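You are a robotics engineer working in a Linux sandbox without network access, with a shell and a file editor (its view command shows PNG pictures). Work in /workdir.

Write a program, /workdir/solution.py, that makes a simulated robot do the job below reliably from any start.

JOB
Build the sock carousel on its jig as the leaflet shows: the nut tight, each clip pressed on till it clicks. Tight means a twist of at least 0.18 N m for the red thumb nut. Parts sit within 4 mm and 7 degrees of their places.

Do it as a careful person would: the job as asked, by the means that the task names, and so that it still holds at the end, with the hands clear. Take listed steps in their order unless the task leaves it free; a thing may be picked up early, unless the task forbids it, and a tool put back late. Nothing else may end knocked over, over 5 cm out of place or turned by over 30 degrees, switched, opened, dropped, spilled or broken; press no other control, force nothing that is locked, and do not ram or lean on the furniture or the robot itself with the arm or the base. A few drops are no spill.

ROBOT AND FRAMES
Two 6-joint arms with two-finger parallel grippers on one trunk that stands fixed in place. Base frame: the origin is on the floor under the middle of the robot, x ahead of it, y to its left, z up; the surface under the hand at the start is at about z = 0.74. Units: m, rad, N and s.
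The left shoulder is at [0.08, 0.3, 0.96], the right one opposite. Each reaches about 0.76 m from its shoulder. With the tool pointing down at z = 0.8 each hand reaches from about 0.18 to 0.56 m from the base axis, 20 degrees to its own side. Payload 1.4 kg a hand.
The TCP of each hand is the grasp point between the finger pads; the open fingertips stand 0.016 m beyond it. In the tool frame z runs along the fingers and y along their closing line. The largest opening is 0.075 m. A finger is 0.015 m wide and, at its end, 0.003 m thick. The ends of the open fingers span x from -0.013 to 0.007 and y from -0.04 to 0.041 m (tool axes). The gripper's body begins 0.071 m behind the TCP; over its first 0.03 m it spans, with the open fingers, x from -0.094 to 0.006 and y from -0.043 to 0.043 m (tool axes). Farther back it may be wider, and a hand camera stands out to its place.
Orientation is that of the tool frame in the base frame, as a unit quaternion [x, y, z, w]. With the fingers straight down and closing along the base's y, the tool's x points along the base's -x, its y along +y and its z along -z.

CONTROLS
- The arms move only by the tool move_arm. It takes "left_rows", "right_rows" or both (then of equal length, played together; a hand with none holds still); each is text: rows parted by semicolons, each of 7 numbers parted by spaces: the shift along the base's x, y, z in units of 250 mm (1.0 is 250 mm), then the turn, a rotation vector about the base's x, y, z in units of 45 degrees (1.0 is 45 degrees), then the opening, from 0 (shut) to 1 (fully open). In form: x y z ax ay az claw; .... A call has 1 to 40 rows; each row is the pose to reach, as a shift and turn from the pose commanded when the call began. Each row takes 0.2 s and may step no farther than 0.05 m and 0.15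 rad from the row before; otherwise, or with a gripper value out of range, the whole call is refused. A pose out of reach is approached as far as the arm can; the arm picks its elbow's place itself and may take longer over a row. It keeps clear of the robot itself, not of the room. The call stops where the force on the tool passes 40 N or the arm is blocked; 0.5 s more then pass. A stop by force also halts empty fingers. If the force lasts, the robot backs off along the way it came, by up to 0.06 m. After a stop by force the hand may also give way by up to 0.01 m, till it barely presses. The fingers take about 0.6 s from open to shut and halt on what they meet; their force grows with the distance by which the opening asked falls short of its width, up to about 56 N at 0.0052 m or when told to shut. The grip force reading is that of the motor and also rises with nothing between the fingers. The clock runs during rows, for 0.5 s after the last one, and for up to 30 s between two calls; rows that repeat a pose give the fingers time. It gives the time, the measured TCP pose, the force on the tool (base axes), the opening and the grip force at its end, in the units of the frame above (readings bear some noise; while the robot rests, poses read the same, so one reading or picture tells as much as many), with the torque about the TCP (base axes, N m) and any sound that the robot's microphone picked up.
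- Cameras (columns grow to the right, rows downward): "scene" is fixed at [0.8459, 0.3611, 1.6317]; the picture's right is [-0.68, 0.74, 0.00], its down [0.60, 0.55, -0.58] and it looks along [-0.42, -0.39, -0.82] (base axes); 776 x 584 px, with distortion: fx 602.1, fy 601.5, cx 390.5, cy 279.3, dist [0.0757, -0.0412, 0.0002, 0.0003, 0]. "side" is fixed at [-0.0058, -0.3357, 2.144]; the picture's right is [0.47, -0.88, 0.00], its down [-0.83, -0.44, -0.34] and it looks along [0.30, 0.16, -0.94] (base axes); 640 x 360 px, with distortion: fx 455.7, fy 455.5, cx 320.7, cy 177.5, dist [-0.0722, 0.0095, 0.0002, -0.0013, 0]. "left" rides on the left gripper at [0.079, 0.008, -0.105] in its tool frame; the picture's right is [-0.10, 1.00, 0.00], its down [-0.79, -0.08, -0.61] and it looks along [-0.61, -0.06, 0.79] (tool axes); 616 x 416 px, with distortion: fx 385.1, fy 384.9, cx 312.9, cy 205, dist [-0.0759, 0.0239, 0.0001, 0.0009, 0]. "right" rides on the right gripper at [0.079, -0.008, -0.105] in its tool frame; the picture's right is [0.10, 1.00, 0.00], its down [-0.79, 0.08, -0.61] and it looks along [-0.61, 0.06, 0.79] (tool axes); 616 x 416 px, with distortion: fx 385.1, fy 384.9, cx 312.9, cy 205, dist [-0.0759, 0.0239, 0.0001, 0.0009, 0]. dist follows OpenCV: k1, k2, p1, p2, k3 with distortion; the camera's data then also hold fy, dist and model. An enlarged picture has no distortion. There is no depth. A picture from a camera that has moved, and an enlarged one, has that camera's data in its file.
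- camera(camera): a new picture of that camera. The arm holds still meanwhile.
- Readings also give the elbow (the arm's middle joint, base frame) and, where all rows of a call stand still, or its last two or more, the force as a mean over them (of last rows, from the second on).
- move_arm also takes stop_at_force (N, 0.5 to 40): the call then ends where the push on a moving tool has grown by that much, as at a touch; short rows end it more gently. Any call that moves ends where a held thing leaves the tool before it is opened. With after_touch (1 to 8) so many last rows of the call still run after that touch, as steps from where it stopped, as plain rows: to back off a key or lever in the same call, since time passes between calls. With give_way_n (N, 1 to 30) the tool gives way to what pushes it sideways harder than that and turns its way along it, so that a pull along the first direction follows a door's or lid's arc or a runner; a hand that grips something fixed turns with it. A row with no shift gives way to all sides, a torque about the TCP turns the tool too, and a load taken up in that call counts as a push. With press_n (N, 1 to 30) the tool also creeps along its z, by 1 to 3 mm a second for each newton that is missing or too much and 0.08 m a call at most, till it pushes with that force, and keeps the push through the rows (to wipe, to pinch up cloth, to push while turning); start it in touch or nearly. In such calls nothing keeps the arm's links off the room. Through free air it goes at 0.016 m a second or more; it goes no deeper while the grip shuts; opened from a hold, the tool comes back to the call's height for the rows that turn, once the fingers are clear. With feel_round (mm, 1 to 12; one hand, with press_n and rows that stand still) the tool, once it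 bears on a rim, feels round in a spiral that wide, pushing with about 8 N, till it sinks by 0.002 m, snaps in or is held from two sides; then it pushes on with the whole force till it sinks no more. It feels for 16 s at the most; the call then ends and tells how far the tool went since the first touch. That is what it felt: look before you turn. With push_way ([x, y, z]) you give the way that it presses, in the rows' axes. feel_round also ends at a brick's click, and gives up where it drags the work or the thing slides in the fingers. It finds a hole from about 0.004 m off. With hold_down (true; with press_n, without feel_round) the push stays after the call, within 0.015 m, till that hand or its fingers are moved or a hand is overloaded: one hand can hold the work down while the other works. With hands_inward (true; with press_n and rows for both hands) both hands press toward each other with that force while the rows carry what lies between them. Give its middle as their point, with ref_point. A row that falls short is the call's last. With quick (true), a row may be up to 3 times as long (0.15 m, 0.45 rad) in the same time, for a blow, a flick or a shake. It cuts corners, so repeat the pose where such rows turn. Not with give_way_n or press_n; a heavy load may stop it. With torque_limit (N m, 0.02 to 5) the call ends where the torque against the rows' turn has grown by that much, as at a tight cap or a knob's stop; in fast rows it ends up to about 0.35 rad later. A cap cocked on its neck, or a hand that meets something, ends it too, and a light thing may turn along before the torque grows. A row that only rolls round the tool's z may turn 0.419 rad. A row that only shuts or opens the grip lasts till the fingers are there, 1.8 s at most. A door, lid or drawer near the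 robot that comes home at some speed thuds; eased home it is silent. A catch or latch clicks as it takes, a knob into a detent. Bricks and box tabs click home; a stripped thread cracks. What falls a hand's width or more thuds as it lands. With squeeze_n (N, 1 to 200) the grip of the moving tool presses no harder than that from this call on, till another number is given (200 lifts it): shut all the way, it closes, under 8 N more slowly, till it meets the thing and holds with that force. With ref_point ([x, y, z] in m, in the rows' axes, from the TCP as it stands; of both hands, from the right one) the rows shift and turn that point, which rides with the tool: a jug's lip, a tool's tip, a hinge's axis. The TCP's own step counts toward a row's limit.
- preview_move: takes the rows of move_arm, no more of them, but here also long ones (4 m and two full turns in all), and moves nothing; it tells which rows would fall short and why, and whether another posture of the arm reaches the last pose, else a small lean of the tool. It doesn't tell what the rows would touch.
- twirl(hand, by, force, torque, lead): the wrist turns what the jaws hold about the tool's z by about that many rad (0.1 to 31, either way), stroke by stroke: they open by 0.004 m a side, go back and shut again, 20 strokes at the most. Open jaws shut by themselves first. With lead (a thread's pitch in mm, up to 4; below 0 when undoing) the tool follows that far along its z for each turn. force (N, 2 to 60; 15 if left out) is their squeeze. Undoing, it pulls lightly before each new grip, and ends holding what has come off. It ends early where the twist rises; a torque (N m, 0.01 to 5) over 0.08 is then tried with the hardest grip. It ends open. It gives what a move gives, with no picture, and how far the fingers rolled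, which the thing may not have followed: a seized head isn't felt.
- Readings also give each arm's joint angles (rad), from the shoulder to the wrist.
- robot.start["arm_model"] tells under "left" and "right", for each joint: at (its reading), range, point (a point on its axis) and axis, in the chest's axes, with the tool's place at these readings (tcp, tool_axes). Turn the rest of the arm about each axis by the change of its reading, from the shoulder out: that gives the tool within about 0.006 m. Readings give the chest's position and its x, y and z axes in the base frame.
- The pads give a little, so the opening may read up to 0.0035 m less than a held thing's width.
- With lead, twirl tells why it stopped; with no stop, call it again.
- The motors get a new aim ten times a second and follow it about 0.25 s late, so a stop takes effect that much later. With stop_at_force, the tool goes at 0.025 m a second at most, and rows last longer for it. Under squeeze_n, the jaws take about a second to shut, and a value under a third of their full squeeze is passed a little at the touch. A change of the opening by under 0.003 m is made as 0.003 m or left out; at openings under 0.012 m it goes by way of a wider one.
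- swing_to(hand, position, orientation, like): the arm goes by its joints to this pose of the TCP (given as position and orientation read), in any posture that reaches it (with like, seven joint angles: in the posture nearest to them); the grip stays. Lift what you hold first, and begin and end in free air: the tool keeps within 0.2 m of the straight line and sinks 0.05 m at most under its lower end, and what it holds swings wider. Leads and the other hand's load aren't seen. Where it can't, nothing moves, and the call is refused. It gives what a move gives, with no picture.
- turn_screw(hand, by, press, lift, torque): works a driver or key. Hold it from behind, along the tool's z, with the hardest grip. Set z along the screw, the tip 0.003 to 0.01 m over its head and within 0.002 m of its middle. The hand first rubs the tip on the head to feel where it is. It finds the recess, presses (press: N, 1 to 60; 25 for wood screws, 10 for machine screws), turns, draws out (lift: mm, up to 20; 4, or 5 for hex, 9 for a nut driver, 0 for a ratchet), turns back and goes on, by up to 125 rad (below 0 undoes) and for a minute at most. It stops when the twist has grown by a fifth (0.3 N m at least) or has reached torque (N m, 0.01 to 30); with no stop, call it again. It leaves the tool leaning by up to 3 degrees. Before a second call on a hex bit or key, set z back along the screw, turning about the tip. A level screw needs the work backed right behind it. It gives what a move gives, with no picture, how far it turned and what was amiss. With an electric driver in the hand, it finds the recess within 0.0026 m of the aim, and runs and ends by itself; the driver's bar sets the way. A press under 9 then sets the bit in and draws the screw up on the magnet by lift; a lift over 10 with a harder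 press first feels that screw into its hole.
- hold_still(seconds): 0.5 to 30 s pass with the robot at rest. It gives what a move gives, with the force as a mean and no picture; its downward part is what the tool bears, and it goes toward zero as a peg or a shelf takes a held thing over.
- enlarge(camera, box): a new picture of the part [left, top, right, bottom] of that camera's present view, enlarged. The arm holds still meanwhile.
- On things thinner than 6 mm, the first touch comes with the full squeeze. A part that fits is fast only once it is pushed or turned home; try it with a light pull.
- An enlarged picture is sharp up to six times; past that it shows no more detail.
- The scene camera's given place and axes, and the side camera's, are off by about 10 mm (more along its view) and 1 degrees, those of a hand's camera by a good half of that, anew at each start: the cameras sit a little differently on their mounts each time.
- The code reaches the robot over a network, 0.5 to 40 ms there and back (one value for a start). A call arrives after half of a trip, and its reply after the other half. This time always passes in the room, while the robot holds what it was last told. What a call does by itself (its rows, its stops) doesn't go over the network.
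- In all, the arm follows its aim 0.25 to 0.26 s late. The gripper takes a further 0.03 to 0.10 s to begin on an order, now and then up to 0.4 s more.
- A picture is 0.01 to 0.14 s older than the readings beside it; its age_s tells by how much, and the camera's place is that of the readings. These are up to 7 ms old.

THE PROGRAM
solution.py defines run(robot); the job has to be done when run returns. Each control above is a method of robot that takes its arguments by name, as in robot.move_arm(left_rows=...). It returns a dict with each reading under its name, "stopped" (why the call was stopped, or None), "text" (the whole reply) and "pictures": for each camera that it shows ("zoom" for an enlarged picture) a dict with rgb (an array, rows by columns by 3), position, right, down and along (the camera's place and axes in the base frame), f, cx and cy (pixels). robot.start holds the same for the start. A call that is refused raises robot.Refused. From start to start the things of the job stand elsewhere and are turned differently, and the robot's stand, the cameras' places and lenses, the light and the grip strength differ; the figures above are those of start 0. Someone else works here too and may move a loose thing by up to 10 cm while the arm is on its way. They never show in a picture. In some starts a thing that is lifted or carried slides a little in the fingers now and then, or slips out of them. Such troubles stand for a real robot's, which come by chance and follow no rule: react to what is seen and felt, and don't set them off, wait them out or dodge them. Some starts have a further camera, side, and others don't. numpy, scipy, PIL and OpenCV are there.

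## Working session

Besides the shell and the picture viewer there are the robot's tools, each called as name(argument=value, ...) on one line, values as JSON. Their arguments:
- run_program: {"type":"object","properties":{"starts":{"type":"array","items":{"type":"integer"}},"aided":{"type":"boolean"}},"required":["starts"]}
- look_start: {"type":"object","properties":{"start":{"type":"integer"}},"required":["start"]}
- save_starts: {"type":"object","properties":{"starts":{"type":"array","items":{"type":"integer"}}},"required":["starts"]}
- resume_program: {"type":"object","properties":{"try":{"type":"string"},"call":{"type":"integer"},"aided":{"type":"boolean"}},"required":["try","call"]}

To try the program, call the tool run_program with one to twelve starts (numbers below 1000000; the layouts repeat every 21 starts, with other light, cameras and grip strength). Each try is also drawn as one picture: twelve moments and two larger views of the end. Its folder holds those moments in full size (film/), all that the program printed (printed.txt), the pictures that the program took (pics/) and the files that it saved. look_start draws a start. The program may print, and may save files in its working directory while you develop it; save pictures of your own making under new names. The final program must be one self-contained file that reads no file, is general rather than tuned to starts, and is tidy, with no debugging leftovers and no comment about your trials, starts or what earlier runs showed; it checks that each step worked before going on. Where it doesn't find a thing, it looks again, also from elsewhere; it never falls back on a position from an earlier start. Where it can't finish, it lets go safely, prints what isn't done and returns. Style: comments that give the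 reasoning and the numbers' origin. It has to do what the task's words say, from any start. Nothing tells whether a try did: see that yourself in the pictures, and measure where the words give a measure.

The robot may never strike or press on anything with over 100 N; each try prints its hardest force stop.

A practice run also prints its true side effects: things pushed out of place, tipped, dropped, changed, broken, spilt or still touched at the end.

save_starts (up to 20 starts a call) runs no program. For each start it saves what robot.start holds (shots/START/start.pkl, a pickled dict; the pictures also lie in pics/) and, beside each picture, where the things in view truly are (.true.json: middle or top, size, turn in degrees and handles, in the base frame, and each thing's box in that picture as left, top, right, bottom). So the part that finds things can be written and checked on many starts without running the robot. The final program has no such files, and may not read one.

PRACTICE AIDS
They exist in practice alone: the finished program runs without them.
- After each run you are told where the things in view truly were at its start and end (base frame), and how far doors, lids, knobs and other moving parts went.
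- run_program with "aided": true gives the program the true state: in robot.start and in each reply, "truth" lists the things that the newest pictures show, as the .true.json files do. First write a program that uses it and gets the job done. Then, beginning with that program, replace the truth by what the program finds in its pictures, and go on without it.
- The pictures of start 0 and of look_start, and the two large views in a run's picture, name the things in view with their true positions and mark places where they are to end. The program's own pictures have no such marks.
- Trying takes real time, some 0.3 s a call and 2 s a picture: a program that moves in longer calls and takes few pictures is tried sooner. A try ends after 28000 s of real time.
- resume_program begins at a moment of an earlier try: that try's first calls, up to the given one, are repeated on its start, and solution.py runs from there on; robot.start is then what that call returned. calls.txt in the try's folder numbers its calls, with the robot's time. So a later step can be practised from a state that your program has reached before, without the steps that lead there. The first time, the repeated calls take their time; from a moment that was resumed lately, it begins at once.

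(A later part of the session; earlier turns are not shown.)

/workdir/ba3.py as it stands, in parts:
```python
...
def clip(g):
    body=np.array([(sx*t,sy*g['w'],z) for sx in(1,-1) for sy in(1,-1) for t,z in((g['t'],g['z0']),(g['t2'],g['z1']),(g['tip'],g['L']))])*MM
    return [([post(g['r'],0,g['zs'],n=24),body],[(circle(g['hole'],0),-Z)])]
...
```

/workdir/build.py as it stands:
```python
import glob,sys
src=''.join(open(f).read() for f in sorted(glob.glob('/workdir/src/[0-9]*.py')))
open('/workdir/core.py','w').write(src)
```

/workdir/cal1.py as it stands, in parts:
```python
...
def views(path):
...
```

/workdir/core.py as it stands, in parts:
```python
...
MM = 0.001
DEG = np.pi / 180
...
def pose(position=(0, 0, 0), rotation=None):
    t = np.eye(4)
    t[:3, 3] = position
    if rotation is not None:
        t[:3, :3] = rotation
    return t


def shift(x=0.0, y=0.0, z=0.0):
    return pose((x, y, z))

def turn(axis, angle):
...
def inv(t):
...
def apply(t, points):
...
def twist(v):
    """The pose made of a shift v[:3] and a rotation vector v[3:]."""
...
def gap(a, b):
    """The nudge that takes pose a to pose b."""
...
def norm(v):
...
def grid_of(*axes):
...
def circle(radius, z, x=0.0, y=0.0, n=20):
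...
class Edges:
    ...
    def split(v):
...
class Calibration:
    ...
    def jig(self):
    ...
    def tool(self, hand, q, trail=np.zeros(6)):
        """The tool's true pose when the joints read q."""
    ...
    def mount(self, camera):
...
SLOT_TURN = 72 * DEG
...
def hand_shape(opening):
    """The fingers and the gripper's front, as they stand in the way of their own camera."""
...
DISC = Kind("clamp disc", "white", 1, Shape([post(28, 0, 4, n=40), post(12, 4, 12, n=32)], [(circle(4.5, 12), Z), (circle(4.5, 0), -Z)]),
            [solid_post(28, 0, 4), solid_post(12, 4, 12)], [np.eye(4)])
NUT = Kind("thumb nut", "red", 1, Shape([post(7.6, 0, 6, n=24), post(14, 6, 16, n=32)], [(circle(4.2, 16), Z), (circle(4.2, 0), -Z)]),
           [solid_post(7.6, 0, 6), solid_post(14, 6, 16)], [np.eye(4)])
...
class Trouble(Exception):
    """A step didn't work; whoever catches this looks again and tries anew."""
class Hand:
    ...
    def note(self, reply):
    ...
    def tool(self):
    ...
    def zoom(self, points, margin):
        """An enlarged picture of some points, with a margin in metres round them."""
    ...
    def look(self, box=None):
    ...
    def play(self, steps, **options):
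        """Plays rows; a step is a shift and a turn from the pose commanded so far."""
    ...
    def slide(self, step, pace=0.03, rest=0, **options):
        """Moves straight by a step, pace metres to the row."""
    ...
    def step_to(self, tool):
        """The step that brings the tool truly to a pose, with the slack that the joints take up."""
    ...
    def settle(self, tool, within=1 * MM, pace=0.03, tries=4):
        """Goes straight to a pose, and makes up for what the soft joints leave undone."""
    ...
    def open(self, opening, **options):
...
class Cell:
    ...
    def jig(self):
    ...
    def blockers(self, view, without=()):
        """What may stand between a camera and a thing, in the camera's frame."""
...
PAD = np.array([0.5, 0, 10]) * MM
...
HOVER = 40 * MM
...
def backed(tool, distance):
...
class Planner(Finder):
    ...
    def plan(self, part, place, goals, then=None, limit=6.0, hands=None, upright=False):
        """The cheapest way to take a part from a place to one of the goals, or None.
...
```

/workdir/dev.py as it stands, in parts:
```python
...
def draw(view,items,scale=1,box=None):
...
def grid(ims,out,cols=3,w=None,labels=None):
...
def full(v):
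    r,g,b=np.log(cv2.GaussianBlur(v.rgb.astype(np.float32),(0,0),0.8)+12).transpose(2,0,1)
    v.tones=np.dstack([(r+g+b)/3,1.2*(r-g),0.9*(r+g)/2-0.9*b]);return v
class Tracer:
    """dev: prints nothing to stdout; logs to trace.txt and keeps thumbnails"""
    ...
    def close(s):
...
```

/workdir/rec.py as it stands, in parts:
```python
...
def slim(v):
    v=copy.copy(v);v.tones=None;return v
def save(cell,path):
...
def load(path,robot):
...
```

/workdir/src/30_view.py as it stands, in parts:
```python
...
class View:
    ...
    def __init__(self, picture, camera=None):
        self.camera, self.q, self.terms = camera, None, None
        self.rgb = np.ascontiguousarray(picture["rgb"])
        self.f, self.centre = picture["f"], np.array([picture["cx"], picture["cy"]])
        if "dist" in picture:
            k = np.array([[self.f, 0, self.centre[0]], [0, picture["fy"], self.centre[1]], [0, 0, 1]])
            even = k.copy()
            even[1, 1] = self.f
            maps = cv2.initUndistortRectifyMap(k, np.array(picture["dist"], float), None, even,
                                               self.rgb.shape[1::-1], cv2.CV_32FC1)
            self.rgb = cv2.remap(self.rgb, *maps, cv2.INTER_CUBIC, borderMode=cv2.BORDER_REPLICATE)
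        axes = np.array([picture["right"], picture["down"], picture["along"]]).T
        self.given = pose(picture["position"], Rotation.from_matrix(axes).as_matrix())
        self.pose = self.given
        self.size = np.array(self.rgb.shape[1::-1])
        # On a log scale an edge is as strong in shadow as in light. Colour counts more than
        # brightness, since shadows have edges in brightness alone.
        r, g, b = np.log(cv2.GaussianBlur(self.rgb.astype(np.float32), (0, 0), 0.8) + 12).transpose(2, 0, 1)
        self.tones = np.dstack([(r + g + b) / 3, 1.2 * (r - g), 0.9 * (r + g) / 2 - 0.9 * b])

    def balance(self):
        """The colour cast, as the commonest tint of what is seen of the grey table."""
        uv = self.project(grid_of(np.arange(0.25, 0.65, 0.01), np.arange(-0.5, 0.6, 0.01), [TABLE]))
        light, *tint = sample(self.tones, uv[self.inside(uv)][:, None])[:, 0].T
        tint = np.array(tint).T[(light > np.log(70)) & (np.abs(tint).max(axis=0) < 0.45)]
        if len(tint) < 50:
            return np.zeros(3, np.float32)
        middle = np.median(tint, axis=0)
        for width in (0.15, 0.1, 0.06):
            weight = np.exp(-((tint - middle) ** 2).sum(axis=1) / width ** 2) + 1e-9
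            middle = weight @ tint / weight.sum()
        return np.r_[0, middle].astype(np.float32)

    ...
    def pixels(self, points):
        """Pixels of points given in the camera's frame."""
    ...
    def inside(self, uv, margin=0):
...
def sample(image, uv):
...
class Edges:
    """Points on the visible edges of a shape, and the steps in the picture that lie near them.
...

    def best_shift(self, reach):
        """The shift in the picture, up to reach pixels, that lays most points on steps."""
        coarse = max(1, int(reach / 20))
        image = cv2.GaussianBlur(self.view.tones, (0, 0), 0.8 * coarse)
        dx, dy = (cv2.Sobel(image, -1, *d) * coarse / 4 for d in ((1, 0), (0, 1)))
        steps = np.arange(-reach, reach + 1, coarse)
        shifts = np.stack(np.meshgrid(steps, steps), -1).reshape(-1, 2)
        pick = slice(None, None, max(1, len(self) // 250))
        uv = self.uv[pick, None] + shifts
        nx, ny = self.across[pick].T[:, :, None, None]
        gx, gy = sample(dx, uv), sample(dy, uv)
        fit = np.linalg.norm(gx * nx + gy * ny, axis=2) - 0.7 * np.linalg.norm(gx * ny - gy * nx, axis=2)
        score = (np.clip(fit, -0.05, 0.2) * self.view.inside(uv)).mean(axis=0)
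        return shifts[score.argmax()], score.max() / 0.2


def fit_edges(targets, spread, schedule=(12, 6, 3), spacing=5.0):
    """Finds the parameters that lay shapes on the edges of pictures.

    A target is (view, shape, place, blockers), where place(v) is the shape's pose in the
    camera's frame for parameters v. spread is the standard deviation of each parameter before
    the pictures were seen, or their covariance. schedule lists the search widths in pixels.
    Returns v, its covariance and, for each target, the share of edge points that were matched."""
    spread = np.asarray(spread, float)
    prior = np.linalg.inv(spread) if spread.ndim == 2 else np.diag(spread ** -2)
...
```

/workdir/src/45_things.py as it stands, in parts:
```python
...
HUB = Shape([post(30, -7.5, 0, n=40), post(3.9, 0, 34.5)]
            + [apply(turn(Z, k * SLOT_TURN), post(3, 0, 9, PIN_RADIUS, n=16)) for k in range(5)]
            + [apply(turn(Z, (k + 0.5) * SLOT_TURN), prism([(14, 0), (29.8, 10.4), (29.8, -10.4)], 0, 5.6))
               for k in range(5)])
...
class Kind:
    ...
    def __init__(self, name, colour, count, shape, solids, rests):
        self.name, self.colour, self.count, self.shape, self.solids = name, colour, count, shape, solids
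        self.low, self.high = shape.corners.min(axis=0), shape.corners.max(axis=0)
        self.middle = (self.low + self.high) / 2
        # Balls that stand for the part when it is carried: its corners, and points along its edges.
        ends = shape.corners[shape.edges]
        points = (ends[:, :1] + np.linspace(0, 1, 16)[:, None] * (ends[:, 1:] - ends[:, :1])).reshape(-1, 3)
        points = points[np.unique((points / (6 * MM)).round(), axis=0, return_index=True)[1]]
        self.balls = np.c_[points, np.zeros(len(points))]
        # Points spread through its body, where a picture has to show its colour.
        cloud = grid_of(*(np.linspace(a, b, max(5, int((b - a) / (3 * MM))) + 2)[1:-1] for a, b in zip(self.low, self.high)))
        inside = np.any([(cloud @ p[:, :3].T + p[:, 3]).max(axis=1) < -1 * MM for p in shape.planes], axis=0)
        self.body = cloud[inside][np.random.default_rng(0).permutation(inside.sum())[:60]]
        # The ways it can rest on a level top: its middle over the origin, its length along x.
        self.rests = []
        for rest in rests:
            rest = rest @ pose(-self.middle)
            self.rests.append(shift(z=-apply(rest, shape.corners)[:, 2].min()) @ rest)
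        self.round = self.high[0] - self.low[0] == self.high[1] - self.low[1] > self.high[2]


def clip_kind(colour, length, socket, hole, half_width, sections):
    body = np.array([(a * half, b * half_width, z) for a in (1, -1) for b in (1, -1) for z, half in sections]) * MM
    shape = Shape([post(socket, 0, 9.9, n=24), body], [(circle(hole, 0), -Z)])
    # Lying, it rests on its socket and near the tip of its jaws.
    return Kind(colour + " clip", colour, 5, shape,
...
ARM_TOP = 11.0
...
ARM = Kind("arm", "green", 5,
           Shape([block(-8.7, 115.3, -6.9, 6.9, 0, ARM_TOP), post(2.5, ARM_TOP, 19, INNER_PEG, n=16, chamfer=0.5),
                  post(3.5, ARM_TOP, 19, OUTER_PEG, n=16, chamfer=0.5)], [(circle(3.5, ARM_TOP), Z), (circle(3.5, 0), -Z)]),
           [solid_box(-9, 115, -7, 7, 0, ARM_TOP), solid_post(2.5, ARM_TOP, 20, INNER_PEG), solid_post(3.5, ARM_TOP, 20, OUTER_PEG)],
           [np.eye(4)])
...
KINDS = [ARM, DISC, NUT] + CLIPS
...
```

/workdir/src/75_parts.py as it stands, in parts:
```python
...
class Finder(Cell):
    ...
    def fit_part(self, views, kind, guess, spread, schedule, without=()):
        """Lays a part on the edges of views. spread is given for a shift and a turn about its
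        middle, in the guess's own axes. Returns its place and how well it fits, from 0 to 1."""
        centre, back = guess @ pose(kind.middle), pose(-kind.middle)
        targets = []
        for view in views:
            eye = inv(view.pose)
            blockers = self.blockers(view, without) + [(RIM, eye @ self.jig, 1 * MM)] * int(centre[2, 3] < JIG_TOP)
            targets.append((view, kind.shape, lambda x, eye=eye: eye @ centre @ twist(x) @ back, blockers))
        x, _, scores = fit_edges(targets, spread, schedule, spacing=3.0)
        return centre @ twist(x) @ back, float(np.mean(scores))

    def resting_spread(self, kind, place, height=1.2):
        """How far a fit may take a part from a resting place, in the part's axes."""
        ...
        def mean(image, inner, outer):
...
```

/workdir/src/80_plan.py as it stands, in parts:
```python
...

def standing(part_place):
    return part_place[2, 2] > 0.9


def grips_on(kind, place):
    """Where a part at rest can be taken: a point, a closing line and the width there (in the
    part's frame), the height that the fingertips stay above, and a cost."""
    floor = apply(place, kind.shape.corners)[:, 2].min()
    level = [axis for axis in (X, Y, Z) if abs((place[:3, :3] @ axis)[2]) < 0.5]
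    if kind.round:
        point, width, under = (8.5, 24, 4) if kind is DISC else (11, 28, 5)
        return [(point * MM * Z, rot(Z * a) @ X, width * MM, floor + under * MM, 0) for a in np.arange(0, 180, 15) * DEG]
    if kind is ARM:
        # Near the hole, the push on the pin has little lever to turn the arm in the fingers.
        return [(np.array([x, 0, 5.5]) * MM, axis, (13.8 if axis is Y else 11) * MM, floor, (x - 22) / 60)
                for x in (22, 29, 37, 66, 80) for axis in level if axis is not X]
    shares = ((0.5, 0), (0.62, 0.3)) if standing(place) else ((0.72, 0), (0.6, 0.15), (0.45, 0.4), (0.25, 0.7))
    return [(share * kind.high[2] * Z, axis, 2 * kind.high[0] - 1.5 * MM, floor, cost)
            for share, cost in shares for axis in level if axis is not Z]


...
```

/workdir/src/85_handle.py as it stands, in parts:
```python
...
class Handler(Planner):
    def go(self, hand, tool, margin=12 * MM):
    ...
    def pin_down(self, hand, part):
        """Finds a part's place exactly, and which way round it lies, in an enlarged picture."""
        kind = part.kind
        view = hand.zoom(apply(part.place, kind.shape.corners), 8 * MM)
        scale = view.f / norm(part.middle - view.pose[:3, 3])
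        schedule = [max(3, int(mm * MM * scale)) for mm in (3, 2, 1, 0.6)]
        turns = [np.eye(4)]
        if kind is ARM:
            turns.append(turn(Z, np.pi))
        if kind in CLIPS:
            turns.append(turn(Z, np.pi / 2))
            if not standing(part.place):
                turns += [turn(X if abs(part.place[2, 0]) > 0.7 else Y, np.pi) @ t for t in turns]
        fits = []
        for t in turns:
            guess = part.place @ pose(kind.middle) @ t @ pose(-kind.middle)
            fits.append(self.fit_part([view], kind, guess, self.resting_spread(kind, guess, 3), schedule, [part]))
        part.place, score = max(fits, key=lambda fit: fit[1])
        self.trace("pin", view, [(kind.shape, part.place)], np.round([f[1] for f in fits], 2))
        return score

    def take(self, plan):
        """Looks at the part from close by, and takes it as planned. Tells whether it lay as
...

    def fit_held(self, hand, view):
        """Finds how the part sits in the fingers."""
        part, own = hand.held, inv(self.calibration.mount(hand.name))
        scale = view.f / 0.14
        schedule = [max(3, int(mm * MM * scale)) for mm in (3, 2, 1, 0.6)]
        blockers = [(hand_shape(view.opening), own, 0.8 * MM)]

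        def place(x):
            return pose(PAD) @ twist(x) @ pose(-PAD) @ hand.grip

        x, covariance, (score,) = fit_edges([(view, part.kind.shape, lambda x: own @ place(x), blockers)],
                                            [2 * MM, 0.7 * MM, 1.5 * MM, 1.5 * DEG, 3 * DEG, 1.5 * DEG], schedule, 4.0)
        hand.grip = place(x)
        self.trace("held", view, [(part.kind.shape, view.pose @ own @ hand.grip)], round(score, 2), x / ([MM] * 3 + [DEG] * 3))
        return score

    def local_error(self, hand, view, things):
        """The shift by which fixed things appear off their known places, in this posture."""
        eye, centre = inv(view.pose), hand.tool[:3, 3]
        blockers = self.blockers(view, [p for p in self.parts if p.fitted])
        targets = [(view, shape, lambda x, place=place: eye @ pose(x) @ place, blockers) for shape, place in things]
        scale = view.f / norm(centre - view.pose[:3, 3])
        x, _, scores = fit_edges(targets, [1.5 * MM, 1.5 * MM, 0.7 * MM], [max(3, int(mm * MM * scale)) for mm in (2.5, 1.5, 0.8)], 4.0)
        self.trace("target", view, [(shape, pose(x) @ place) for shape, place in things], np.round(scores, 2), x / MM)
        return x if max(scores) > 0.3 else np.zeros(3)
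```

```bash
cd /workdir && python - <<'E'
def sub(f,a,b):
    s=open(f).read();assert s.count(a)==1,(f,a,s.count(a));open(f,'w').write(s.replace(a,b))
s=open('src/30_view.py').read()
i=s.index('    def best_shift(');j=s.index('def fit_edges')
s=s[:i]+'''    def best_move(self, moves, rates, blur):
        """The move that lays most points on steps running their way, and a score up to 1.
        rates tells how far each point goes in the picture for each of a move's numbers."""
        pick = slice(None, None, len(self) // 300 + 1)
        uv = self.uv[pick, None] + moves @ rates[pick]
        xx, xy, yy = sample(self.view.slopes(blur), uv).transpose(2, 0, 1)
        nx, ny = self.across[pick].T[:, :, None]
        across = np.maximum(xx * nx * nx + 2 * xy * nx * ny + yy * ny * ny, 0)
        fit = np.sqrt(across) - 0.7 * np.sqrt(np.maximum(xx + yy - across, 0))
        score = (np.clip(fit, -0.05, 0.2) * self.view.inside(uv)).mean(axis=0) / 0.2
        return moves[score.argmax()], score.max()

    def best_shift(self, reach):
        """The best shift in the picture, up to reach pixels."""
        coarse = max(1, int(reach / 20))
        steps = np.arange(-reach, reach + 1, coarse)
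        return self.best_move(grid_of(steps, steps), np.tile(np.eye(2), (len(self), 1, 1)), coarse)


def search_edges(view, shape, place, blockers, moves, step):
    """Tries a lattice of small moves, step metres apart, where a fit might stick half way."""
    seen = place(np.zeros(moves.shape[1]))
    edges = Edges(view, shape, seen, blockers, 2.5)
    if len(edges) < 8:
        return 0 * moves[0], 0.0
    rates = np.stack([view.pixels(apply(place(s), edges.points)) - edges.uv for s in np.eye(moves.shape[1]) * 1e-5], 1) * 1e5
    return edges.best_move(moves, rates, max(1, round(0.6 * step * view.f / norm(seen[:3, 3]))))


'''+s[j:]
open('src/30_view.py','w').write(s)
sub('src/30_view.py','''    def balance(self):''','''    def slopes(self, blur):
        """The products of the tones' slopes along x and y, from which a step's height in any direction follows."""
        if blur not in self.known_slopes:
            image = cv2.GaussianBlur(self.tones, (0, 0), 0.8 * blur)
            dx, dy = (cv2.Sobel(image, -1, *d) * (blur / 4) for d in ((1, 0), (0, 1)))
            self.known_slopes[blur] = np.dstack([np.einsum("ijk,ijk->ij", a, b) for a, b in ((dx, dx), (dx, dy), (dy, dy))])
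        return self.known_slopes[blur]

    def balance(self):''')
sub('src/30_view.py','''0.9 * (r + g) / 2 - 0.9 * b])
''','''0.9 * (r + g) / 2 - 0.9 * b])
        self.known_slopes = {}
''')
sub('dev.py',"0.9*b]);return v","0.9*b]);v.known_slopes={};return v")
sub('rec.py',"v.tones=None;","v.tones=None;v.known_slopes={};")
sub('src/45_things.py','[(circle(3.5, ARM_TOP), Z), (circle(3.5, 0), -Z)])','''
                 [(circle(3.5, ARM_TOP), Z), (circle(3.5, 0), -Z), (np.array([(8.9, -6.5, ARM_TOP), (8.9, 6.5, ARM_TOP)]) * MM, Z)])''')
sub('src/45_things.py','chamfer=0.5)], \n','chamfer=0.5)],\n')
sub('src/75_parts.py','''        x, _, scores = fit_edges(targets, spread, schedule, spacing=3.0)
        return centre''','''        if not kind.round and not standing(guess):
            # The long edges tell nothing about the place along them: that is searched for.
            x, _, _ = fit_edges(targets, spread, schedule[:2], spacing=3.0)
            centre = centre @ twist(x)
            centre = centre @ twist(search_edges(*targets[0], np.outer(np.arange(-14, 15) * MM, np.r_[kind.length, 0, 0, 0]), MM)[0])
            schedule = schedule[1:]
        x, _, scores = fit_edges(targets, spread, schedule, spacing=3.0)
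        return centre''')
sub('src/45_things.py','''        self.round =''','''        self.length = np.eye(3)[np.argmax(self.high - self.low)]
        self.round =''')
s=open('src/80_plan.py').read();a='''def standing(part_place):
    return part_place[2, 2] > 0.9


''';open('src/80_plan.py','w').write(s.replace(a,''))
sub('src/75_parts.py','not kind.round and not standing(guess)','not kind.round and not kind.stands(guess)')
sub('src/80_plan.py','standing(place)','kind.stands(place)')
sub('src/85_handle.py','standing(part.place)','kind.stands(part.place)')
sub('src/45_things.py','''self.high[2]


def clip_kind''','''self.high[2]

    def stands(self, place):
        return abs(place[2, :3] @ self.length) > 0.85


def clip_kind''')
E
python build.py; cat > t.py <<'E'
from dev import *
import rec
n,c=pickle.load(open('runs/008_start2/end.pkl','rb'))
for p in c.parts: p.kind=next(k for k in KINDS if k.name==p.kind.name)
V=pickle.load(open('runs/008_start2/views.pkl','rb'));ims=[]
allp=c.parts;c.parts=[]
for n,tag,v,P,H in V:
    full(v)
    if tag=='pin':
        scale=v.f/.17;sch=[max(3,int(mm*MM*scale)) for mm in (3,2,1,.6)]
        for t in(np.eye(4),turn(Z,np.pi)):
            g=P[0]@pose(ARM.middle)@t@pose(-ARM.middle)
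            p,s=c.fit_part([v],ARM,g,c.resting_spread(ARM,g,3),sch);print(n,s,gap(g,p)/MM);ims.append(draw(v,[(ARM.shape,inv(v.pose)@p,c.blockers(v))]))
    if n in(108,114,117) and tag!='target':
        bl=c.blockers(v);f=lambda x:inv(v.pose)@pose(x)@c.jig
        x0,s=search_edges(v,HUB,f,bl,grid_of(*[np.arange(-4,4.1,.5)*MM]*2,[0]),.5*MM)
        x,_,s2=fit_edges([(v,HUB,lambda x:f(x+x0),bl)],[.0015,.0015,.0015],(5,3));print(n,x0/MM,s,(x+x0)/MM,s2);ims.append(draw(v,[(HUB,f(x+x0),bl)]))
grid(ims[:6],'v/a.png',3)
E
python t.py
```

```text
79 0.713742930191295 [-0.287 -0.101  0.356 -0.749 -2.706 -0.027]
79 0.5875516926272755 [ -0.835  -0.261  -0.638   2.852 -19.49   -0.418]
99 0.6986240441424122 [ -1.645 -10.288   0.079  11.602  -2.233   0.04 ]
99 0.5157116372609664 [ -1.141  -7.407  -0.96  -13.87    1.311  -0.384]
108 [-1.5  0.5  0. ] 0.49870292531071964 [-1.53   0.4    0.446] [0.3683982141648443]
114 [-3. -1.  0.] 0.4982814318932534 [-2.459 -1.294 -1.411] [0.3075602780132723]
117 [-2.5 -0.5  0. ] 0.4659149046050588 [-2.565 -0.48   0.508] [0.3491628513271109]
```

View /workdir/v/a.png

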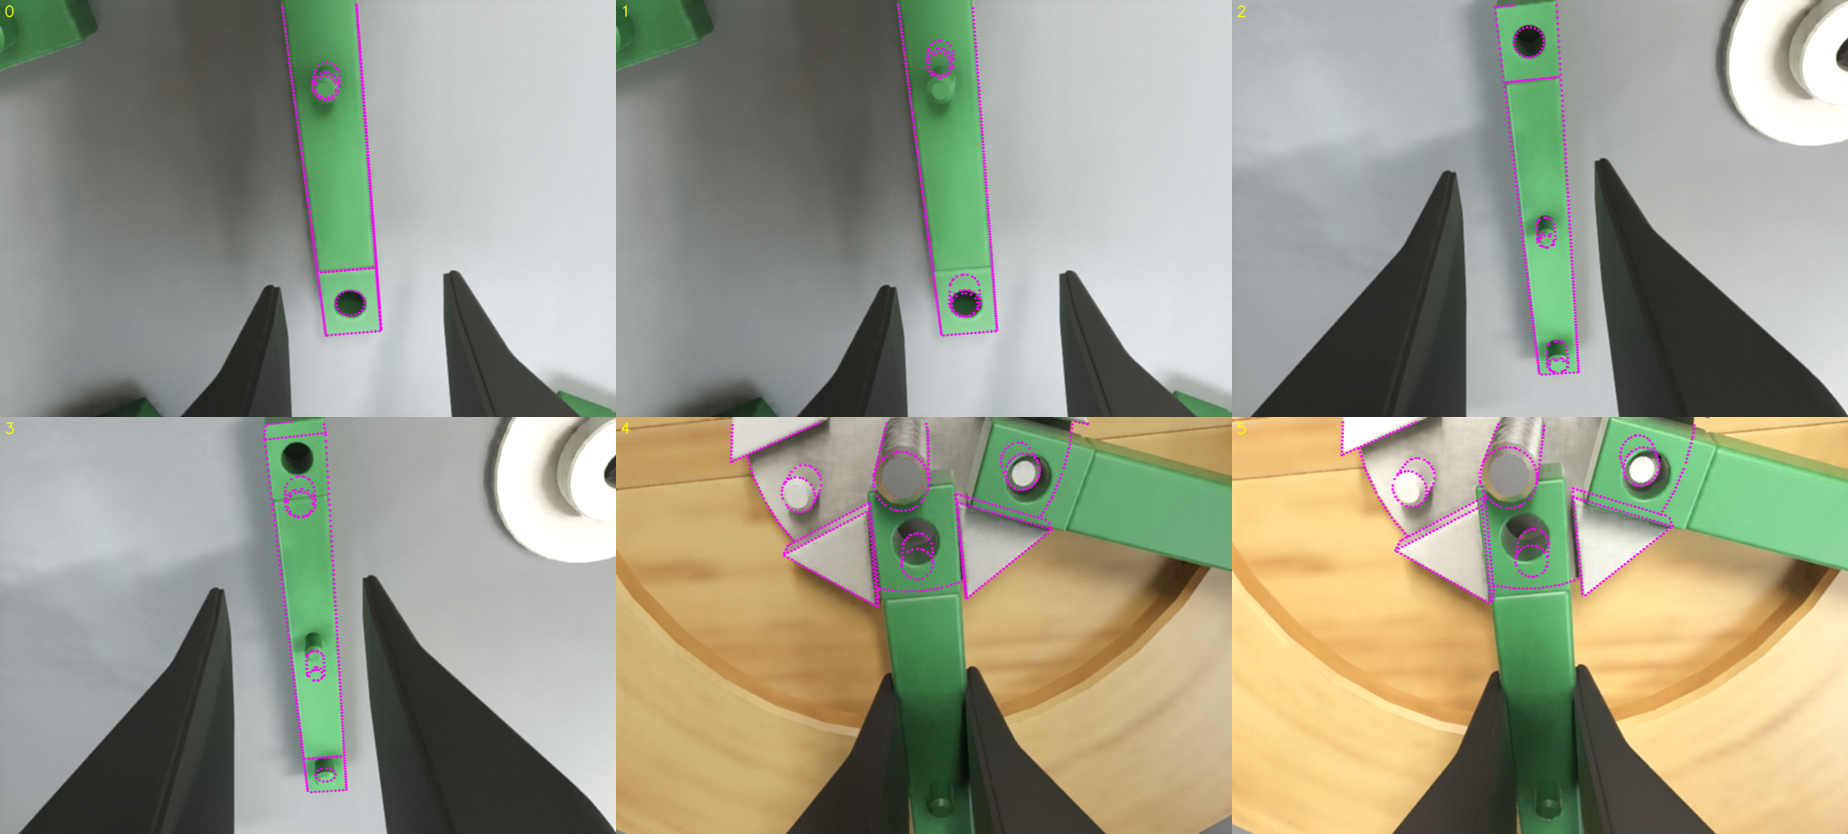

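```bash
cd /workdir && python - <<'E'
s=open('src/85_handle.py').read()
i=s.index('    def fit_held(')
s=s[:i]+'''    def fit_held(self, hand, view):
        """Finds how the part sits in the fingers: it may have slid along them or turned between them."""
        kind, own = hand.held.kind, inv(self.calibration.mount(hand.name))
        schedule = [max(3, int(mm * MM * view.f / 0.14)) for mm in (2, 1, 0.6)]
        blockers = [(hand_shape(view.opening), own, 0.8 * MM)]
        slides = grid_of(np.arange(-9, 10) * MM, [0], np.arange(-6, 9) * MM, [0], np.array([-3, 0, 3]) * DEG, [0])

        def moved(grip, x):
            return pose(PAD) @ twist(x) @ pose(-PAD) @ grip

        def fit(grip):
            x, _, (score,) = fit_edges([(view, kind.shape, lambda x: own @ moved(grip, x), blockers)],
                                       [2 * MM, 0.7 * MM, 1.5 * MM, 1.5 * DEG, 3 * DEG, 1.5 * DEG], schedule, 4.0)
            return score, moved(grip, x)

        score, grip = fit(hand.grip)
        for angle in (0, 9, -9, 18, -18, 27, -27):
            if angle and score > 0.5:
                break
            turned = moved(hand.grip, np.r_[0, 0, 0, Y * angle * DEG])
            other = fit(moved(turned, search_edges(view, kind.shape, lambda x: own @ moved(turned, x), blockers, slides, MM)[0]))
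            if other[0] > score + 0.06:
                score, grip = other
        self.trace("held", view, [(kind.shape, view.pose @ own @ grip)], round(score, 2), gap(hand.grip, grip) / ([MM] * 3 + [DEG] * 3))
        hand.grip = grip
        return score

    def local_error(self, view, shape, place):
        """The shift by which a fixed thing appears off its known place from this posture."""
        eye = inv(view.pose)
        blockers = self.blockers(view, [p for p in self.parts if p.place is place])
        steps = np.arange(-4, 4.1, 0.5) * MM
        start, _ = search_edges(view, shape, lambda x: eye @ pose(x) @ place, blockers, grid_of(steps, steps, [0]), 0.5 * MM)
        x, _, (score,) = fit_edges([(view, shape, lambda x: eye @ pose(start + x) @ place, blockers)], [1.5 * MM, 1.5 * MM, 0.5 * MM], (6, 4), 4.0)
        self.trace("target", view, [(shape, pose(start + x) @ place)], round(score, 2), (start + x) / MM)
        return start + x if score > 0.25 else np.zeros(3)

    def seat(self, plan, entry, landmark, force, slack=2 * MM):
        """Sets the held part's hole over a pin whose top is entry above the part's goal, and lets
        the tool feel it on. landmark is the shape and place of what bears the pin."""
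        hand = plan.hand
        self.go(hand, shift(z=entry + 14 * MM) @ plan.goal @ inv(hand.grip))
        for attempt in range(4):
            hand.settle(shift(z=entry + 6 * MM) @ plan.goal @ inv(hand.grip), 2.5 * MM, 0.01, 1)
            view = hand.zoom(np.array([plan.goal[:3, 3], apply(hand.tool, PAD)]), 25 * MM)
            self.fit_held(hand, view)
            goal = pose(self.local_error(view, *landmark)) @ plan.goal
            miss = hand.settle(shift(z=entry + 2 * MM) @ goal @ inv(hand.grip), 1 * MM, 0.01, 2)
            reply = hand.play([np.zeros(6)] * 2, press_n=force, feel_round=4, push_way=[0, 0, -1])
            left = gap(goal, hand.tool @ hand.grip)
            self.trace("feel", None, miss[:3] / MM, left / ([MM] * 3 + [DEG] * 3), reply["time"], reply[hand.name + "_mean force"], reply["text"].split("chest axes")[1][55:])
            if left[2] < slack:
                return
        raise Trouble("the " + plan.part.kind.name + " doesn't go on")

    def let_go(self, plan):
        hand, part = plan.hand, plan.part
        part.place = hand.tool @ hand.grip
        hand.open(plan.release)
        hand.held = None
        hand.slide(hand.step_to(backed(hand.tool, HOVER)), 0.015)
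'''
open('src/85_handle.py','w').write(s)
E
python build.py
cat > solution.py <<'E'
import sys,os,time,pickle
os.environ['OMP_NUM_THREADS']='1'
sys.path.insert(0,'/workdir')
from dev import *
import rec
cv2.setNumThreads(1)
def run(robot):
    c=rec.load('/workdir/s2.pkl',robot);r=c.robot;tr=Tracer();Handler.trace=lambda s,*a:tr(s,*a)
    def get(kind,goals,**kw):
        while True:
            pl=min(filter(None,[c.plan(p,p.place,goals,**kw) for p in c.parts if p.kind is kind and not p.fitted]),key=lambda p:p.cost)
            c.trace('plan',None,pl.cost,pl.hand.name,pl.grasp.lean/DEG,pl.grasp.tool[:3,3]/MM,pl.grasp.tool[0,0])
            if c.take(pl): return pl
    def done(pl):
        c.let_go(pl);pl.part.fitted=True;pl.part.place=pl.goal;v=pl.hand.look();c.trace('after',v,[(pl.part.kind.shape,pl.goal)])
    try:
      for k in range(5):
        goals=[c.jig@turn(Z,j*SLOT_TURN)@shift(x=.021) for j in range(5)]
        pl=get(ARM,[g for g in goals if not any(p.fitted and norm(p.place[:3,3]-g[:3,3])<.005 for p in c.parts)])
        c.seat(pl,9*MM,(HUB,c.jig),10);done(pl)
      rec.save(c,'arms.pkl')
      pl=get(DISC,[c.jig@turn(Z,a*DEG)@shift(z=.011) for a in range(0,360,15)])
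      c.seat(pl,23.5*MM,(HUB,c.jig),10);done(pl)
      rec.save(c,'disc.pkl')
      pl=get(NUT,[c.jig@turn(Z,a*DEG)@shift(z=.0345) for a in range(0,360,15)])
      c.seat(pl,0,(HUB,c.jig),8,3*MM)
      rec.save(c,'nut.pkl');pickle.dump((pl.hand.name,pl.grasp,pl.goal,pl.release),open('nutplan.pkl','wb'))
    finally:
        tr.close();pickle.dump(r.log,open('log.pkl','wb'))
E
```

```text
(no output)
```

resume_program(try="006_start2", call=76)

```text
start 2: the program crashed; ended at 217 s after 28 calls; force stops 0; side effects: hk carousel arm is still touched; picture: runs/009_start2/film.png
truly, at the start (base frame, m): carousel arm middle [0.364, 0.24, 0.75], turned 120.0 degrees; carousel arm middle [0.477, 0.269, 0.75], turned 130.0 degrees; carousel arm middle [0.332, 0.343, 0.75], turned -161.0 degrees; carousel arm middle [0.223, 0.476, 0.75], turned 22.0 degrees; carousel arm middle [0.417, 0.485, 0.75], turned 81.0 degrees; clamp disc middle [0.335, 0.455, 0.746], turned -21.0 degrees; red thumb nut middle [0.636, 0.311, 0.748], turned 156.0 degrees; yellow sock clip middle [0.434, -0.331, 0.747], turned -133.0 degrees; yellow sock clip middle [0.178, -0.096, 0.746], turned 103.0 degrees; yellow sock clip middle [0.504, -0.066, 0.746], turned 2.0 degrees; yellow sock clip middle [0.478, -0.247, 0.758], turned -16.0 degrees; yellow sock clip middle [0.327, -0.152, 0.746], turned 2.0 degrees; blue sock clip middle [0.382, -0.259, 0.76], turned -76.0 degrees; blue sock clip middle [0.316, -0.355, 0.748], turned -64.0 degrees; blue sock clip middle [0.178, -0.334, 0.748], turned 47.0 degrees; blue sock clip middle [0.526, -0.149, 0.748], turned -86.0 degrees
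truly, at the end (base frame, m): carousel arm middle [0.364, 0.24, 0.75], turned 120.0 degrees; carousel arm middle [0.477, 0.269, 0.75], turned 130.0 degrees; carousel arm middle [0.387, 0.125, 0.839], turned 71.0 degrees; carousel arm middle [0.223, 0.476, 0.75], turned 22.0 degrees; carousel arm middle [0.417, 0.485, 0.75], turned 81.0 degrees; clamp disc middle [0.335, 0.455, 0.746], turned -21.0 degrees; red thumb nut middle [0.636, 0.311, 0.748], turned 156.0 degrees; yellow sock clip middle [0.434, -0.331, 0.747], turned -133.0 degrees; yellow sock clip middle [0.504, -0.066, 0.746], turned 2.0 degrees; yellow sock clip middle [0.478, -0.247, 0.758], turned -16.0 degrees; yellow sock clip middle [0.327, -0.152, 0.746], turned 2.0 degrees; blue sock clip middle [0.382, -0.259, 0.76], turned -76.0 degrees; blue sock clip middle [0.316, -0.355, 0.748], turned -64.0 degrees; blue sock clip middle [0.178, -0.334, 0.748], turned 47.0 degrees; blue sock clip middle [0.526, -0.149, 0.748], turned -86.0 degrees; blue sock clip middle [0.487, -0.106, 0.748], turned -120.0 degrees
Traceback (most recent call last):
  File "solution.py", line 20, in run
    c.seat(pl,9*MM,(HUB,c.jig),10);done(pl)
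    ~~~~~~^^^^^^^^^^^^^^^^^^^^^^^^
  File "/workdir/core.py", line 1697, in seat
    raise Trouble("the " + plan.part.kind.name + " doesn't go on")
core.Trouble: the arm doesn't go on
```

```bash
cd /workdir && d=$(ls -d runs/* | tail -1); echo $d; cat $d/trace.txt | cut -c1-300
```

```text
runs/009_start2
76 plan 0.0 left 0.0 [21.48  0.   16.8 ] 1.0
79 pin [0.72 0.58]
82 take [-0.09  0.88 -0.54  0.9   0.03  0.27] 0.0132 59.4 [-1.6, -0.3, 1.1]
86 held 0.67 [-0.56  0.27  0.88  0.1   0.45  0.25]
86 target 0.46 [ 0.3  -0.75 -0.03]
89 feel [ 0.92 -0.75  1.18] [ 0.89  1.23  7.58 -2.1  -3.2   1.17] 159.0 [-0.9, 0.41, 8.96] 1.0]]
91 held 0.69 [-0.13  0.05  0.1   0.03 -0.11 -0.11]
91 target 0.34 [-1.45 -0.85 -0.04]
94 feel [ 0.89 -1.61  2.25] [-1.81  2.34  7.53 -0.15 -0.46 -0.3 ] 178.4 [0.05, -0.02, 9.25] 1.0]]
96 held 0.66 [-0.01 -0.07 -0.07  0.3  -0.16  0.01]
96 target 0.47 [-0.08  0.27 -0.08]
99 feel [ 1.74 -1.74  2.37] [-1.7   2.11  7.2  -0.56 -1.5  -0.15] 197.8 [-0.57, 0.1, 9.22] 1.0]]
101 held 0.69 [-0.05 -0.03 -0.07  0.1  -0.22  0.02]
101 target 0.34 [ 0.31  0.31 -0.31]
104 feel [ 1.81 -1.14  1.85] [-1.09  2.67  7.56 -0.63 -1.68 -0.89] 217.0 [-0.55, 0.17, 9.24] 1.0]]
```

```bash
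cd /workdir && python -c "
from dev import *
L=pickle.load(open('runs/009_start2/log.pkl','rb'))
for n,name,kw,r in L:
    if n>=84 and name=='move_arm':
        row=np.array(kw['left_rows'].split(';')[-1].split(),float)
        print(n,r['time'],row[:3]*250,np.array(r['left_position'])*1e3,r['left_wrist_force'],r.get('the left tool went since the first touch'),r['stopped'],r['text'].split('\n')[-1][:100] if 'press_n' in kw else '')
"
```

```text
84 139.1 [  16.082 -265.904   70.905] [377.6  88.2 862.8] [-4.3, 5.1, -0.7] None None 
85 139.9 [-2.416 -0.683 -8.139] [375.8  85.4 856. ] [0.9, -0.7, 1.6] None None 
87 140.8 [ 0.414  3.657 -4.795] [374.4  88.3 850.9] [2.7, -2.1, 0.1] None None 
88 141.5 [1.882 0.713 0.344] [375.3  89.8 850. ] [-3.2, 3.4, -0.4] None None 
89 159.0 [0. 0. 0.] [375.7  90.2 847.8] [-0.4, 0.9, 9.4] [-0.0001, 0.0003, -0.0004] None chest axes: [[1.0, 0.0, 0.0001], [0.0, 1.0, 0.0], [-0.0001, 0.0, 1.0]]
90 159.8 [ 0.391 -0.392  7.482] [375.5  89.4 848.6] [-2.4, 2.0, 5.5] None None 
92 160.6 [-1.888 -1.989  3.141] [375.2  88.9 848.9] [1.9, -1.3, 5.1] None None 
93 161.3 [-1.588 -1.489  2.841] [372.6  89.1 849.2] [-1.8, 1.4, 0.9] None None 
94 178.4 [0. 0. 0.] [373.   91.3 848.2] [-0.1, -1.3, 9.7] [0.0, 0.0002, -0.0004] None chest axes: [[1.0, 0.0, 0.0001], [0.0, 1.0, 0.0], [-0.0001, 0.0, 1.0]]
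95 179.2 [ 3.046 -1.376  7.232] [372.9  92.  848.5] [-1.7, 0.4, 6.2] None None 
97 180.0 [ 3.145 -1.91   3.207] [373.8  91.8 848.9] [1.4, -2.4, 5.4] None None 
98 180.7 [ 1.179 -3.312  2.807] [373.2  90.4 849.1] [1.5, -1.3, 5.2] None None 
99 197.8 [0. 0. 0.] [373.   90.6 847.9] [-2.4, 1.1, 9.5] [0.0002, 0.0003, -0.0002] None chest axes: [[1.0, 0.0, 0.0001], [0.0, 1.0, 0.0], [-0.0001, 0.0, 1.0]]
100 198.6 [ 3.054 -0.749  7.552] [373.5  92.7 848.5] [-3.6, 2.3, 6.3] None None 
102 199.4 [ 1.832 -4.204  3.013] [374.   91.6 848.7] [-2.5, 1.7, 4.6] None None 
103 200.1 [ 1.307 -3.072  2.776] [373.4  89.7 849.4] [1.8, -0.6, 3.5] None None 
104 217.0 [0. 0. 0.] [374.3  91.1 848.1] [-1.0, 0.2, 10.0] [0.0003, 0.0, -0.0003] None chest axes: [[1.0, 0.0, 0.0001], [0.0, 1.0, 0.0], [-0.0001, 0.0, 1.0]]
```

```bash
cd /workdir && cat > solution.py <<'E'
import sys,os,time,pickle
os.environ['OMP_NUM_THREADS']='1'
sys.path.insert(0,'/workdir')
from dev import *
import rec
def run(robot):
    c=rec.load('/workdir/s2.pkl',robot);r=c.robot;h=c.hands['left'];h.opening=0;h.note(r.hold_still(seconds=.5));f=open('trace.txt','w')
    P=lambda *a:print(*[np.round(x,1) if isinstance(x,np.ndarray) else x for x in a],file=f,flush=True)
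    R=h.read[:3,:3].copy();hole=np.array([377.2,88.6,839.3])*MM;pos=lambda:(h.read[:3,3]-hole)/MM
    for k in range(6): h.play([np.zeros(6)]);P('zero',pos())
    for k in range(3): h.note(r.hold_still(seconds=1));P('still',pos())
    for k in range(4): h.play([np.zeros(6)]*6);P('zero6',pos())
    def to(p,tol,n):
        for _ in range(n):
            g=gap(h.read,pose(hole+np.array(p)*MM,R))
            if norm(g[:3])<tol*MM: break
            h.slide(g,.01)
    def spiral(rad,turns,n):
        t=np.arange(1,n+1)/n;return [np.r_[rad*MM*u*np.cos(2*np.pi*turns*u),rad*MM*u*np.sin(2*np.pi*turns*u),0,0,0,0] for u in t]
    rng=np.random.default_rng(0)
    for name,rows,kw in [('fr8 n8',[np.zeros(6)]*2,dict(press_n=8,feel_round=8)),('fr4 n3',[np.zeros(6)]*2,dict(press_n=3,feel_round=4)),('fr12 n8',[np.zeros(6)]*2,dict(press_n=8,feel_round=12)),
                         ('own5 n2',[np.zeros(6)]*6+spiral(5,4,32),dict(press_n=2)),('own8 n4',[np.zeros(6)]*6+spiral(8,4,32),dict(press_n=4))]:
        for a in (0.5,2.6,4.7):
            off=2.2*np.array([np.cos(a),np.sin(a)])
            h.slide(np.array([0,0,.018,0,0,0]),.01);to([*pos()[:2],16],3,3);to([*off,11.5],1,4);p0=pos();t=h.reply['time']
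            rep=h.play(rows,push_way=[0,0,-1],**kw)
            P(name,p0,pos(),round(rep['time']-t,1),np.array(rep['left_wrist_force']),rep['stopped'])
E
```

```text
(no output)
```

resume_program(try="009_start2", call=86)

```text
start 2: the program ran to its end; ended at 419 s after 110 calls; force stops 0; side effects: hk carousel arm is still touched; picture: runs/010_start2/film.png
truly, at the start (base frame, m): carousel arm middle [0.364, 0.24, 0.75], turned 120.0 degrees; carousel arm middle [0.477, 0.269, 0.75], turned 130.0 degrees; carousel arm middle [0.332, 0.343, 0.75], turned -161.0 degrees; carousel arm middle [0.223, 0.476, 0.75], turned 22.0 degrees; carousel arm middle [0.417, 0.485, 0.75], turned 81.0 degrees; clamp disc middle [0.335, 0.455, 0.746], turned -21.0 degrees; red thumb nut middle [0.636, 0.311, 0.748], turned 156.0 degrees; yellow sock clip middle [0.434, -0.331, 0.747], turned -133.0 degrees; yellow sock clip middle [0.178, -0.096, 0.746], turned 103.0 degrees; yellow sock clip middle [0.504, -0.066, 0.746], turned 2.0 degrees; yellow sock clip middle [0.478, -0.247, 0.758], turned -16.0 degrees; yellow sock clip middle [0.327, -0.152, 0.746], turned 2.0 degrees; blue sock clip middle [0.382, -0.259, 0.76], turned -76.0 degrees; blue sock clip middle [0.316, -0.355, 0.748], turned -64.0 degrees; blue sock clip middle [0.178, -0.334, 0.748], turned 47.0 degrees; blue sock clip middle [0.526, -0.149, 0.748], turned -86.0 degrees
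truly, at the end (base frame, m): carousel arm middle [0.364, 0.24, 0.75], turned 120.0 degrees; carousel arm middle [0.477, 0.269, 0.75], turned 130.0 degrees; carousel arm middle [0.389, 0.12, 0.831], turned 71.0 degrees; carousel arm middle [0.223, 0.476, 0.75], turned 22.0 degrees; carousel arm middle [0.417, 0.485, 0.75], turned 81.0 degrees; clamp disc middle [0.335, 0.455, 0.746], turned -21.0 degrees; red thumb nut middle [0.636, 0.311, 0.748], turned 156.0 degrees; yellow sock clip middle [0.434, -0.331, 0.747], turned -133.0 degrees; yellow sock clip middle [0.504, -0.066, 0.746], turned 2.0 degrees; yellow sock clip middle [0.478, -0.247, 0.758], turned -16.0 degrees; yellow sock clip middle [0.327, -0.152, 0.746], turned 2.0 degrees; blue sock clip middle [0.382, -0.259, 0.76], turned -76.0 degrees; blue sock clip middle [0.316, -0.355, 0.748], turned -64.0 degrees; blue sock clip middle [0.178, -0.334, 0.748], turned 47.0 degrees; blue sock clip middle [0.526, -0.149, 0.748], turned -86.0 degrees; blue sock clip middle [0.487, -0.106, 0.748], turned -120.0 degrees
```

```bash
cd /workdir && d=$(ls -d runs/* | tail -1); echo $d; cat $d/trace.txt | cut -c1-200; head -3 runs/009_start2/calls.txt; tail -2 runs/009_start2/calls.txt
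```

```text
runs/010_start2
zero [-1.7 -3.5 17.1]
zero [-1.8 -3.5 17.1]
zero [-1.8 -3.5 17.1]
zero [-1.8 -3.5 17.1]
zero [-1.8 -3.5 17. ]
zero [-1.8 -3.5 17. ]
still [-1.9 -3.5 17. ]
still [-1.9 -3.5 16.9]
still [-2.  -3.5 16.9]
zero6 [-2.  -3.5 16.8]
zero6 [-2.2 -3.4 16.9]
zero6 [-2.2 -3.4 16.8]
zero6 [-2.2 -3.3 16.8]
fr8 n8 [ 2.2  1.2 10.6] [3.6 2.  8.5] 17.5 [-2.4  0.5  9.7] None
fr8 n8 [-1.  -0.5 12.8] [-3.9 -2.1  1.5] 9.3 [ 0.4 -0.2 -0.1] stopped in row 2 (left hand): it sank and bears again, or is held from two sides; the commanded pose is now the measured one
fr8 n8 [ 0.5 -2.  10.8] [-0.7 -1.7  9.3] 17.3 [-1.1 -0.5  8.7] None
fr4 n3 [ 2.4  1.7 11.3] [-0.1  3.6  9.3] 17.1 [-1.5 -1.   4.1] None
fr4 n3 [-1.7  0.  11.7] [-2.2  0.3  0.2] 18.1 [0.3 0.4 4.3] None
fr4 n3 [-0.4 -2.8 11.2] [ 0.7 -0.9 10. ] 17.9 [-1.9 -0.6  4.5] None
fr12 n8 [ 2.5  1.1 11.4] [-0.2  0.5  9.9] 17.5 [ 2.  -2.   7.7] None
fr12 n8 [-2.2  0.6 11.3] [-1.1  2.6 -0.2] 18.1 [-3.8 -4.8 10.4] None
fr12 n8 [ 0.1 -2.5 11. ] [-0.9 -1.3  9.4] 17.3 [-2.2  1.5  9. ] None
own5 n2 [ 2.2  0.4 11.9] [ 4.5  0.4 10. ] 8.1 [-2.7  1.4  4.7] None
own5 n2 [-3.1  0.5 13.1] [-0.2 -0.4  0.4] 8.1 [-2.2 -0.8  3.6] None
own5 n2 [ 0.  -2.6 10.6] [ 1.1 -1.   0.2] 8.1 [-3.1  1.6  3.8] None
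own8 n4 [ 1.5  0.6 11.2] [4.6 0.8 9.8] 8.1 [ 0.4 -1.9  6.8] None
own8 n4 [-2.1  1.5 10.9] [ 0.2  2.2 10.1] 8.1 [-2.3 -1.3  7.9] None
own8 n4 [-0.7 -2.2 11.3] [ 1.2 -1.9 -0.1] 8.1 [-3.5  0.9  7.9] None
1 2.1 s move_arm
2 4.6 s move_arm
3 4.6 s camera
103 200.1 s move_arm
104 217.0 s move_arm
```

```bash
cd /workdir && python - <<'E'
s=open('solution.py').read()
i=s.index("    for k in range(6): h.play");j=s.index("    def to(")
s=s[:i]+s[j:]
s=s.replace("377.2,88.6","376.5,88.3")
i=s.index("    for name,rows,kw")
s=s[:i]+'''    def pat(z,rad,turns,n=36):
        return [np.r_[0,0,-z(0)*MM,0,0,0]]+[s+np.r_[0,0,-z(k/n,k)*MM,0,0,0] for k,s in enumerate(spiral(rad,turns,n))]
    V={'A':pat(lambda u,k=0:4.5,5,5),'B':pat(lambda u,k=0:7,6,5),'D':pat(lambda u,k=0:2+6*(k%2),4,3.3),'F':pat(lambda u,k=0:1+7*(k%3>0),4,2.4)}
    for a in np.arange(6)*1.05+.3:
        for name,rows in V.items():
            off=1.8*np.array([np.cos(a),np.sin(a)])
            if pos()[2]<11: h.slide(np.array([0,0,.022,0,0,0]),.01)
            to([*off,11.8],1,5);p0=pos();t=h.reply['time']
            rep=h.play(rows);p1=pos();last=rows[-1]
            h.slide(np.r_[-last[:2],-.008,0,0,0],.004)
            P(name,p0,p1,pos(),'IN' if pos()[2]<6 else '--',np.array(rep['left_wrist_force']))
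'''
open('solution.py','w').write(s)
E
```

```text
(no output)
```

resume_program(try="009_start2", call=86)

```text
start 2: the program ran to its end; ended at 448 s after 161 calls; force stops 0; side effects: hk carousel arm is still touched; picture: runs/011_start2/film.png
truly, at the start (base frame, m): carousel arm middle [0.364, 0.24, 0.75], turned 120.0 degrees; carousel arm middle [0.477, 0.269, 0.75], turned 130.0 degrees; carousel arm middle [0.332, 0.343, 0.75], turned -161.0 degrees; carousel arm middle [0.223, 0.476, 0.75], turned 22.0 degrees; carousel arm middle [0.417, 0.485, 0.75], turned 81.0 degrees; clamp disc middle [0.335, 0.455, 0.746], turned -21.0 degrees; red thumb nut middle [0.636, 0.311, 0.748], turned 156.0 degrees; yellow sock clip middle [0.434, -0.331, 0.747], turned -133.0 degrees; yellow sock clip middle [0.178, -0.096, 0.746], turned 103.0 degrees; yellow sock clip middle [0.504, -0.066, 0.746], turned 2.0 degrees; yellow sock clip middle [0.478, -0.247, 0.758], turned -16.0 degrees; yellow sock clip middle [0.327, -0.152, 0.746], turned 2.0 degrees; blue sock clip middle [0.382, -0.259, 0.76], turned -76.0 degrees; blue sock clip middle [0.316, -0.355, 0.748], turned -64.0 degrees; blue sock clip middle [0.178, -0.334, 0.748], turned 47.0 degrees; blue sock clip middle [0.526, -0.149, 0.748], turned -86.0 degrees
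truly, at the end (base frame, m): carousel arm middle [0.364, 0.24, 0.75], turned 120.0 degrees; carousel arm middle [0.477, 0.269, 0.75], turned 130.0 degrees; carousel arm middle [0.389, 0.123, 0.83], turned 71.0 degrees; carousel arm middle [0.223, 0.476, 0.75], turned 22.0 degrees; carousel arm middle [0.417, 0.485, 0.75], turned 81.0 degrees; clamp disc middle [0.335, 0.455, 0.746], turned -21.0 degrees; red thumb nut middle [0.636, 0.311, 0.748], turned 156.0 degrees; yellow sock clip middle [0.434, -0.331, 0.747], turned -133.0 degrees; yellow sock clip middle [0.504, -0.066, 0.746], turned 2.0 degrees; yellow sock clip middle [0.478, -0.247, 0.758], turned -16.0 degrees; yellow sock clip middle [0.327, -0.152, 0.746], turned 2.0 degrees; blue sock clip middle [0.382, -0.259, 0.76], turned -76.0 degrees; blue sock clip middle [0.316, -0.355, 0.748], turned -64.0 degrees; blue sock clip middle [0.178, -0.334, 0.748], turned 47.0 degrees; blue sock clip middle [0.526, -0.149, 0.748], turned -86.0 degrees; blue sock clip middle [0.487, -0.106, 0.748], turned -120.0 degrees
```

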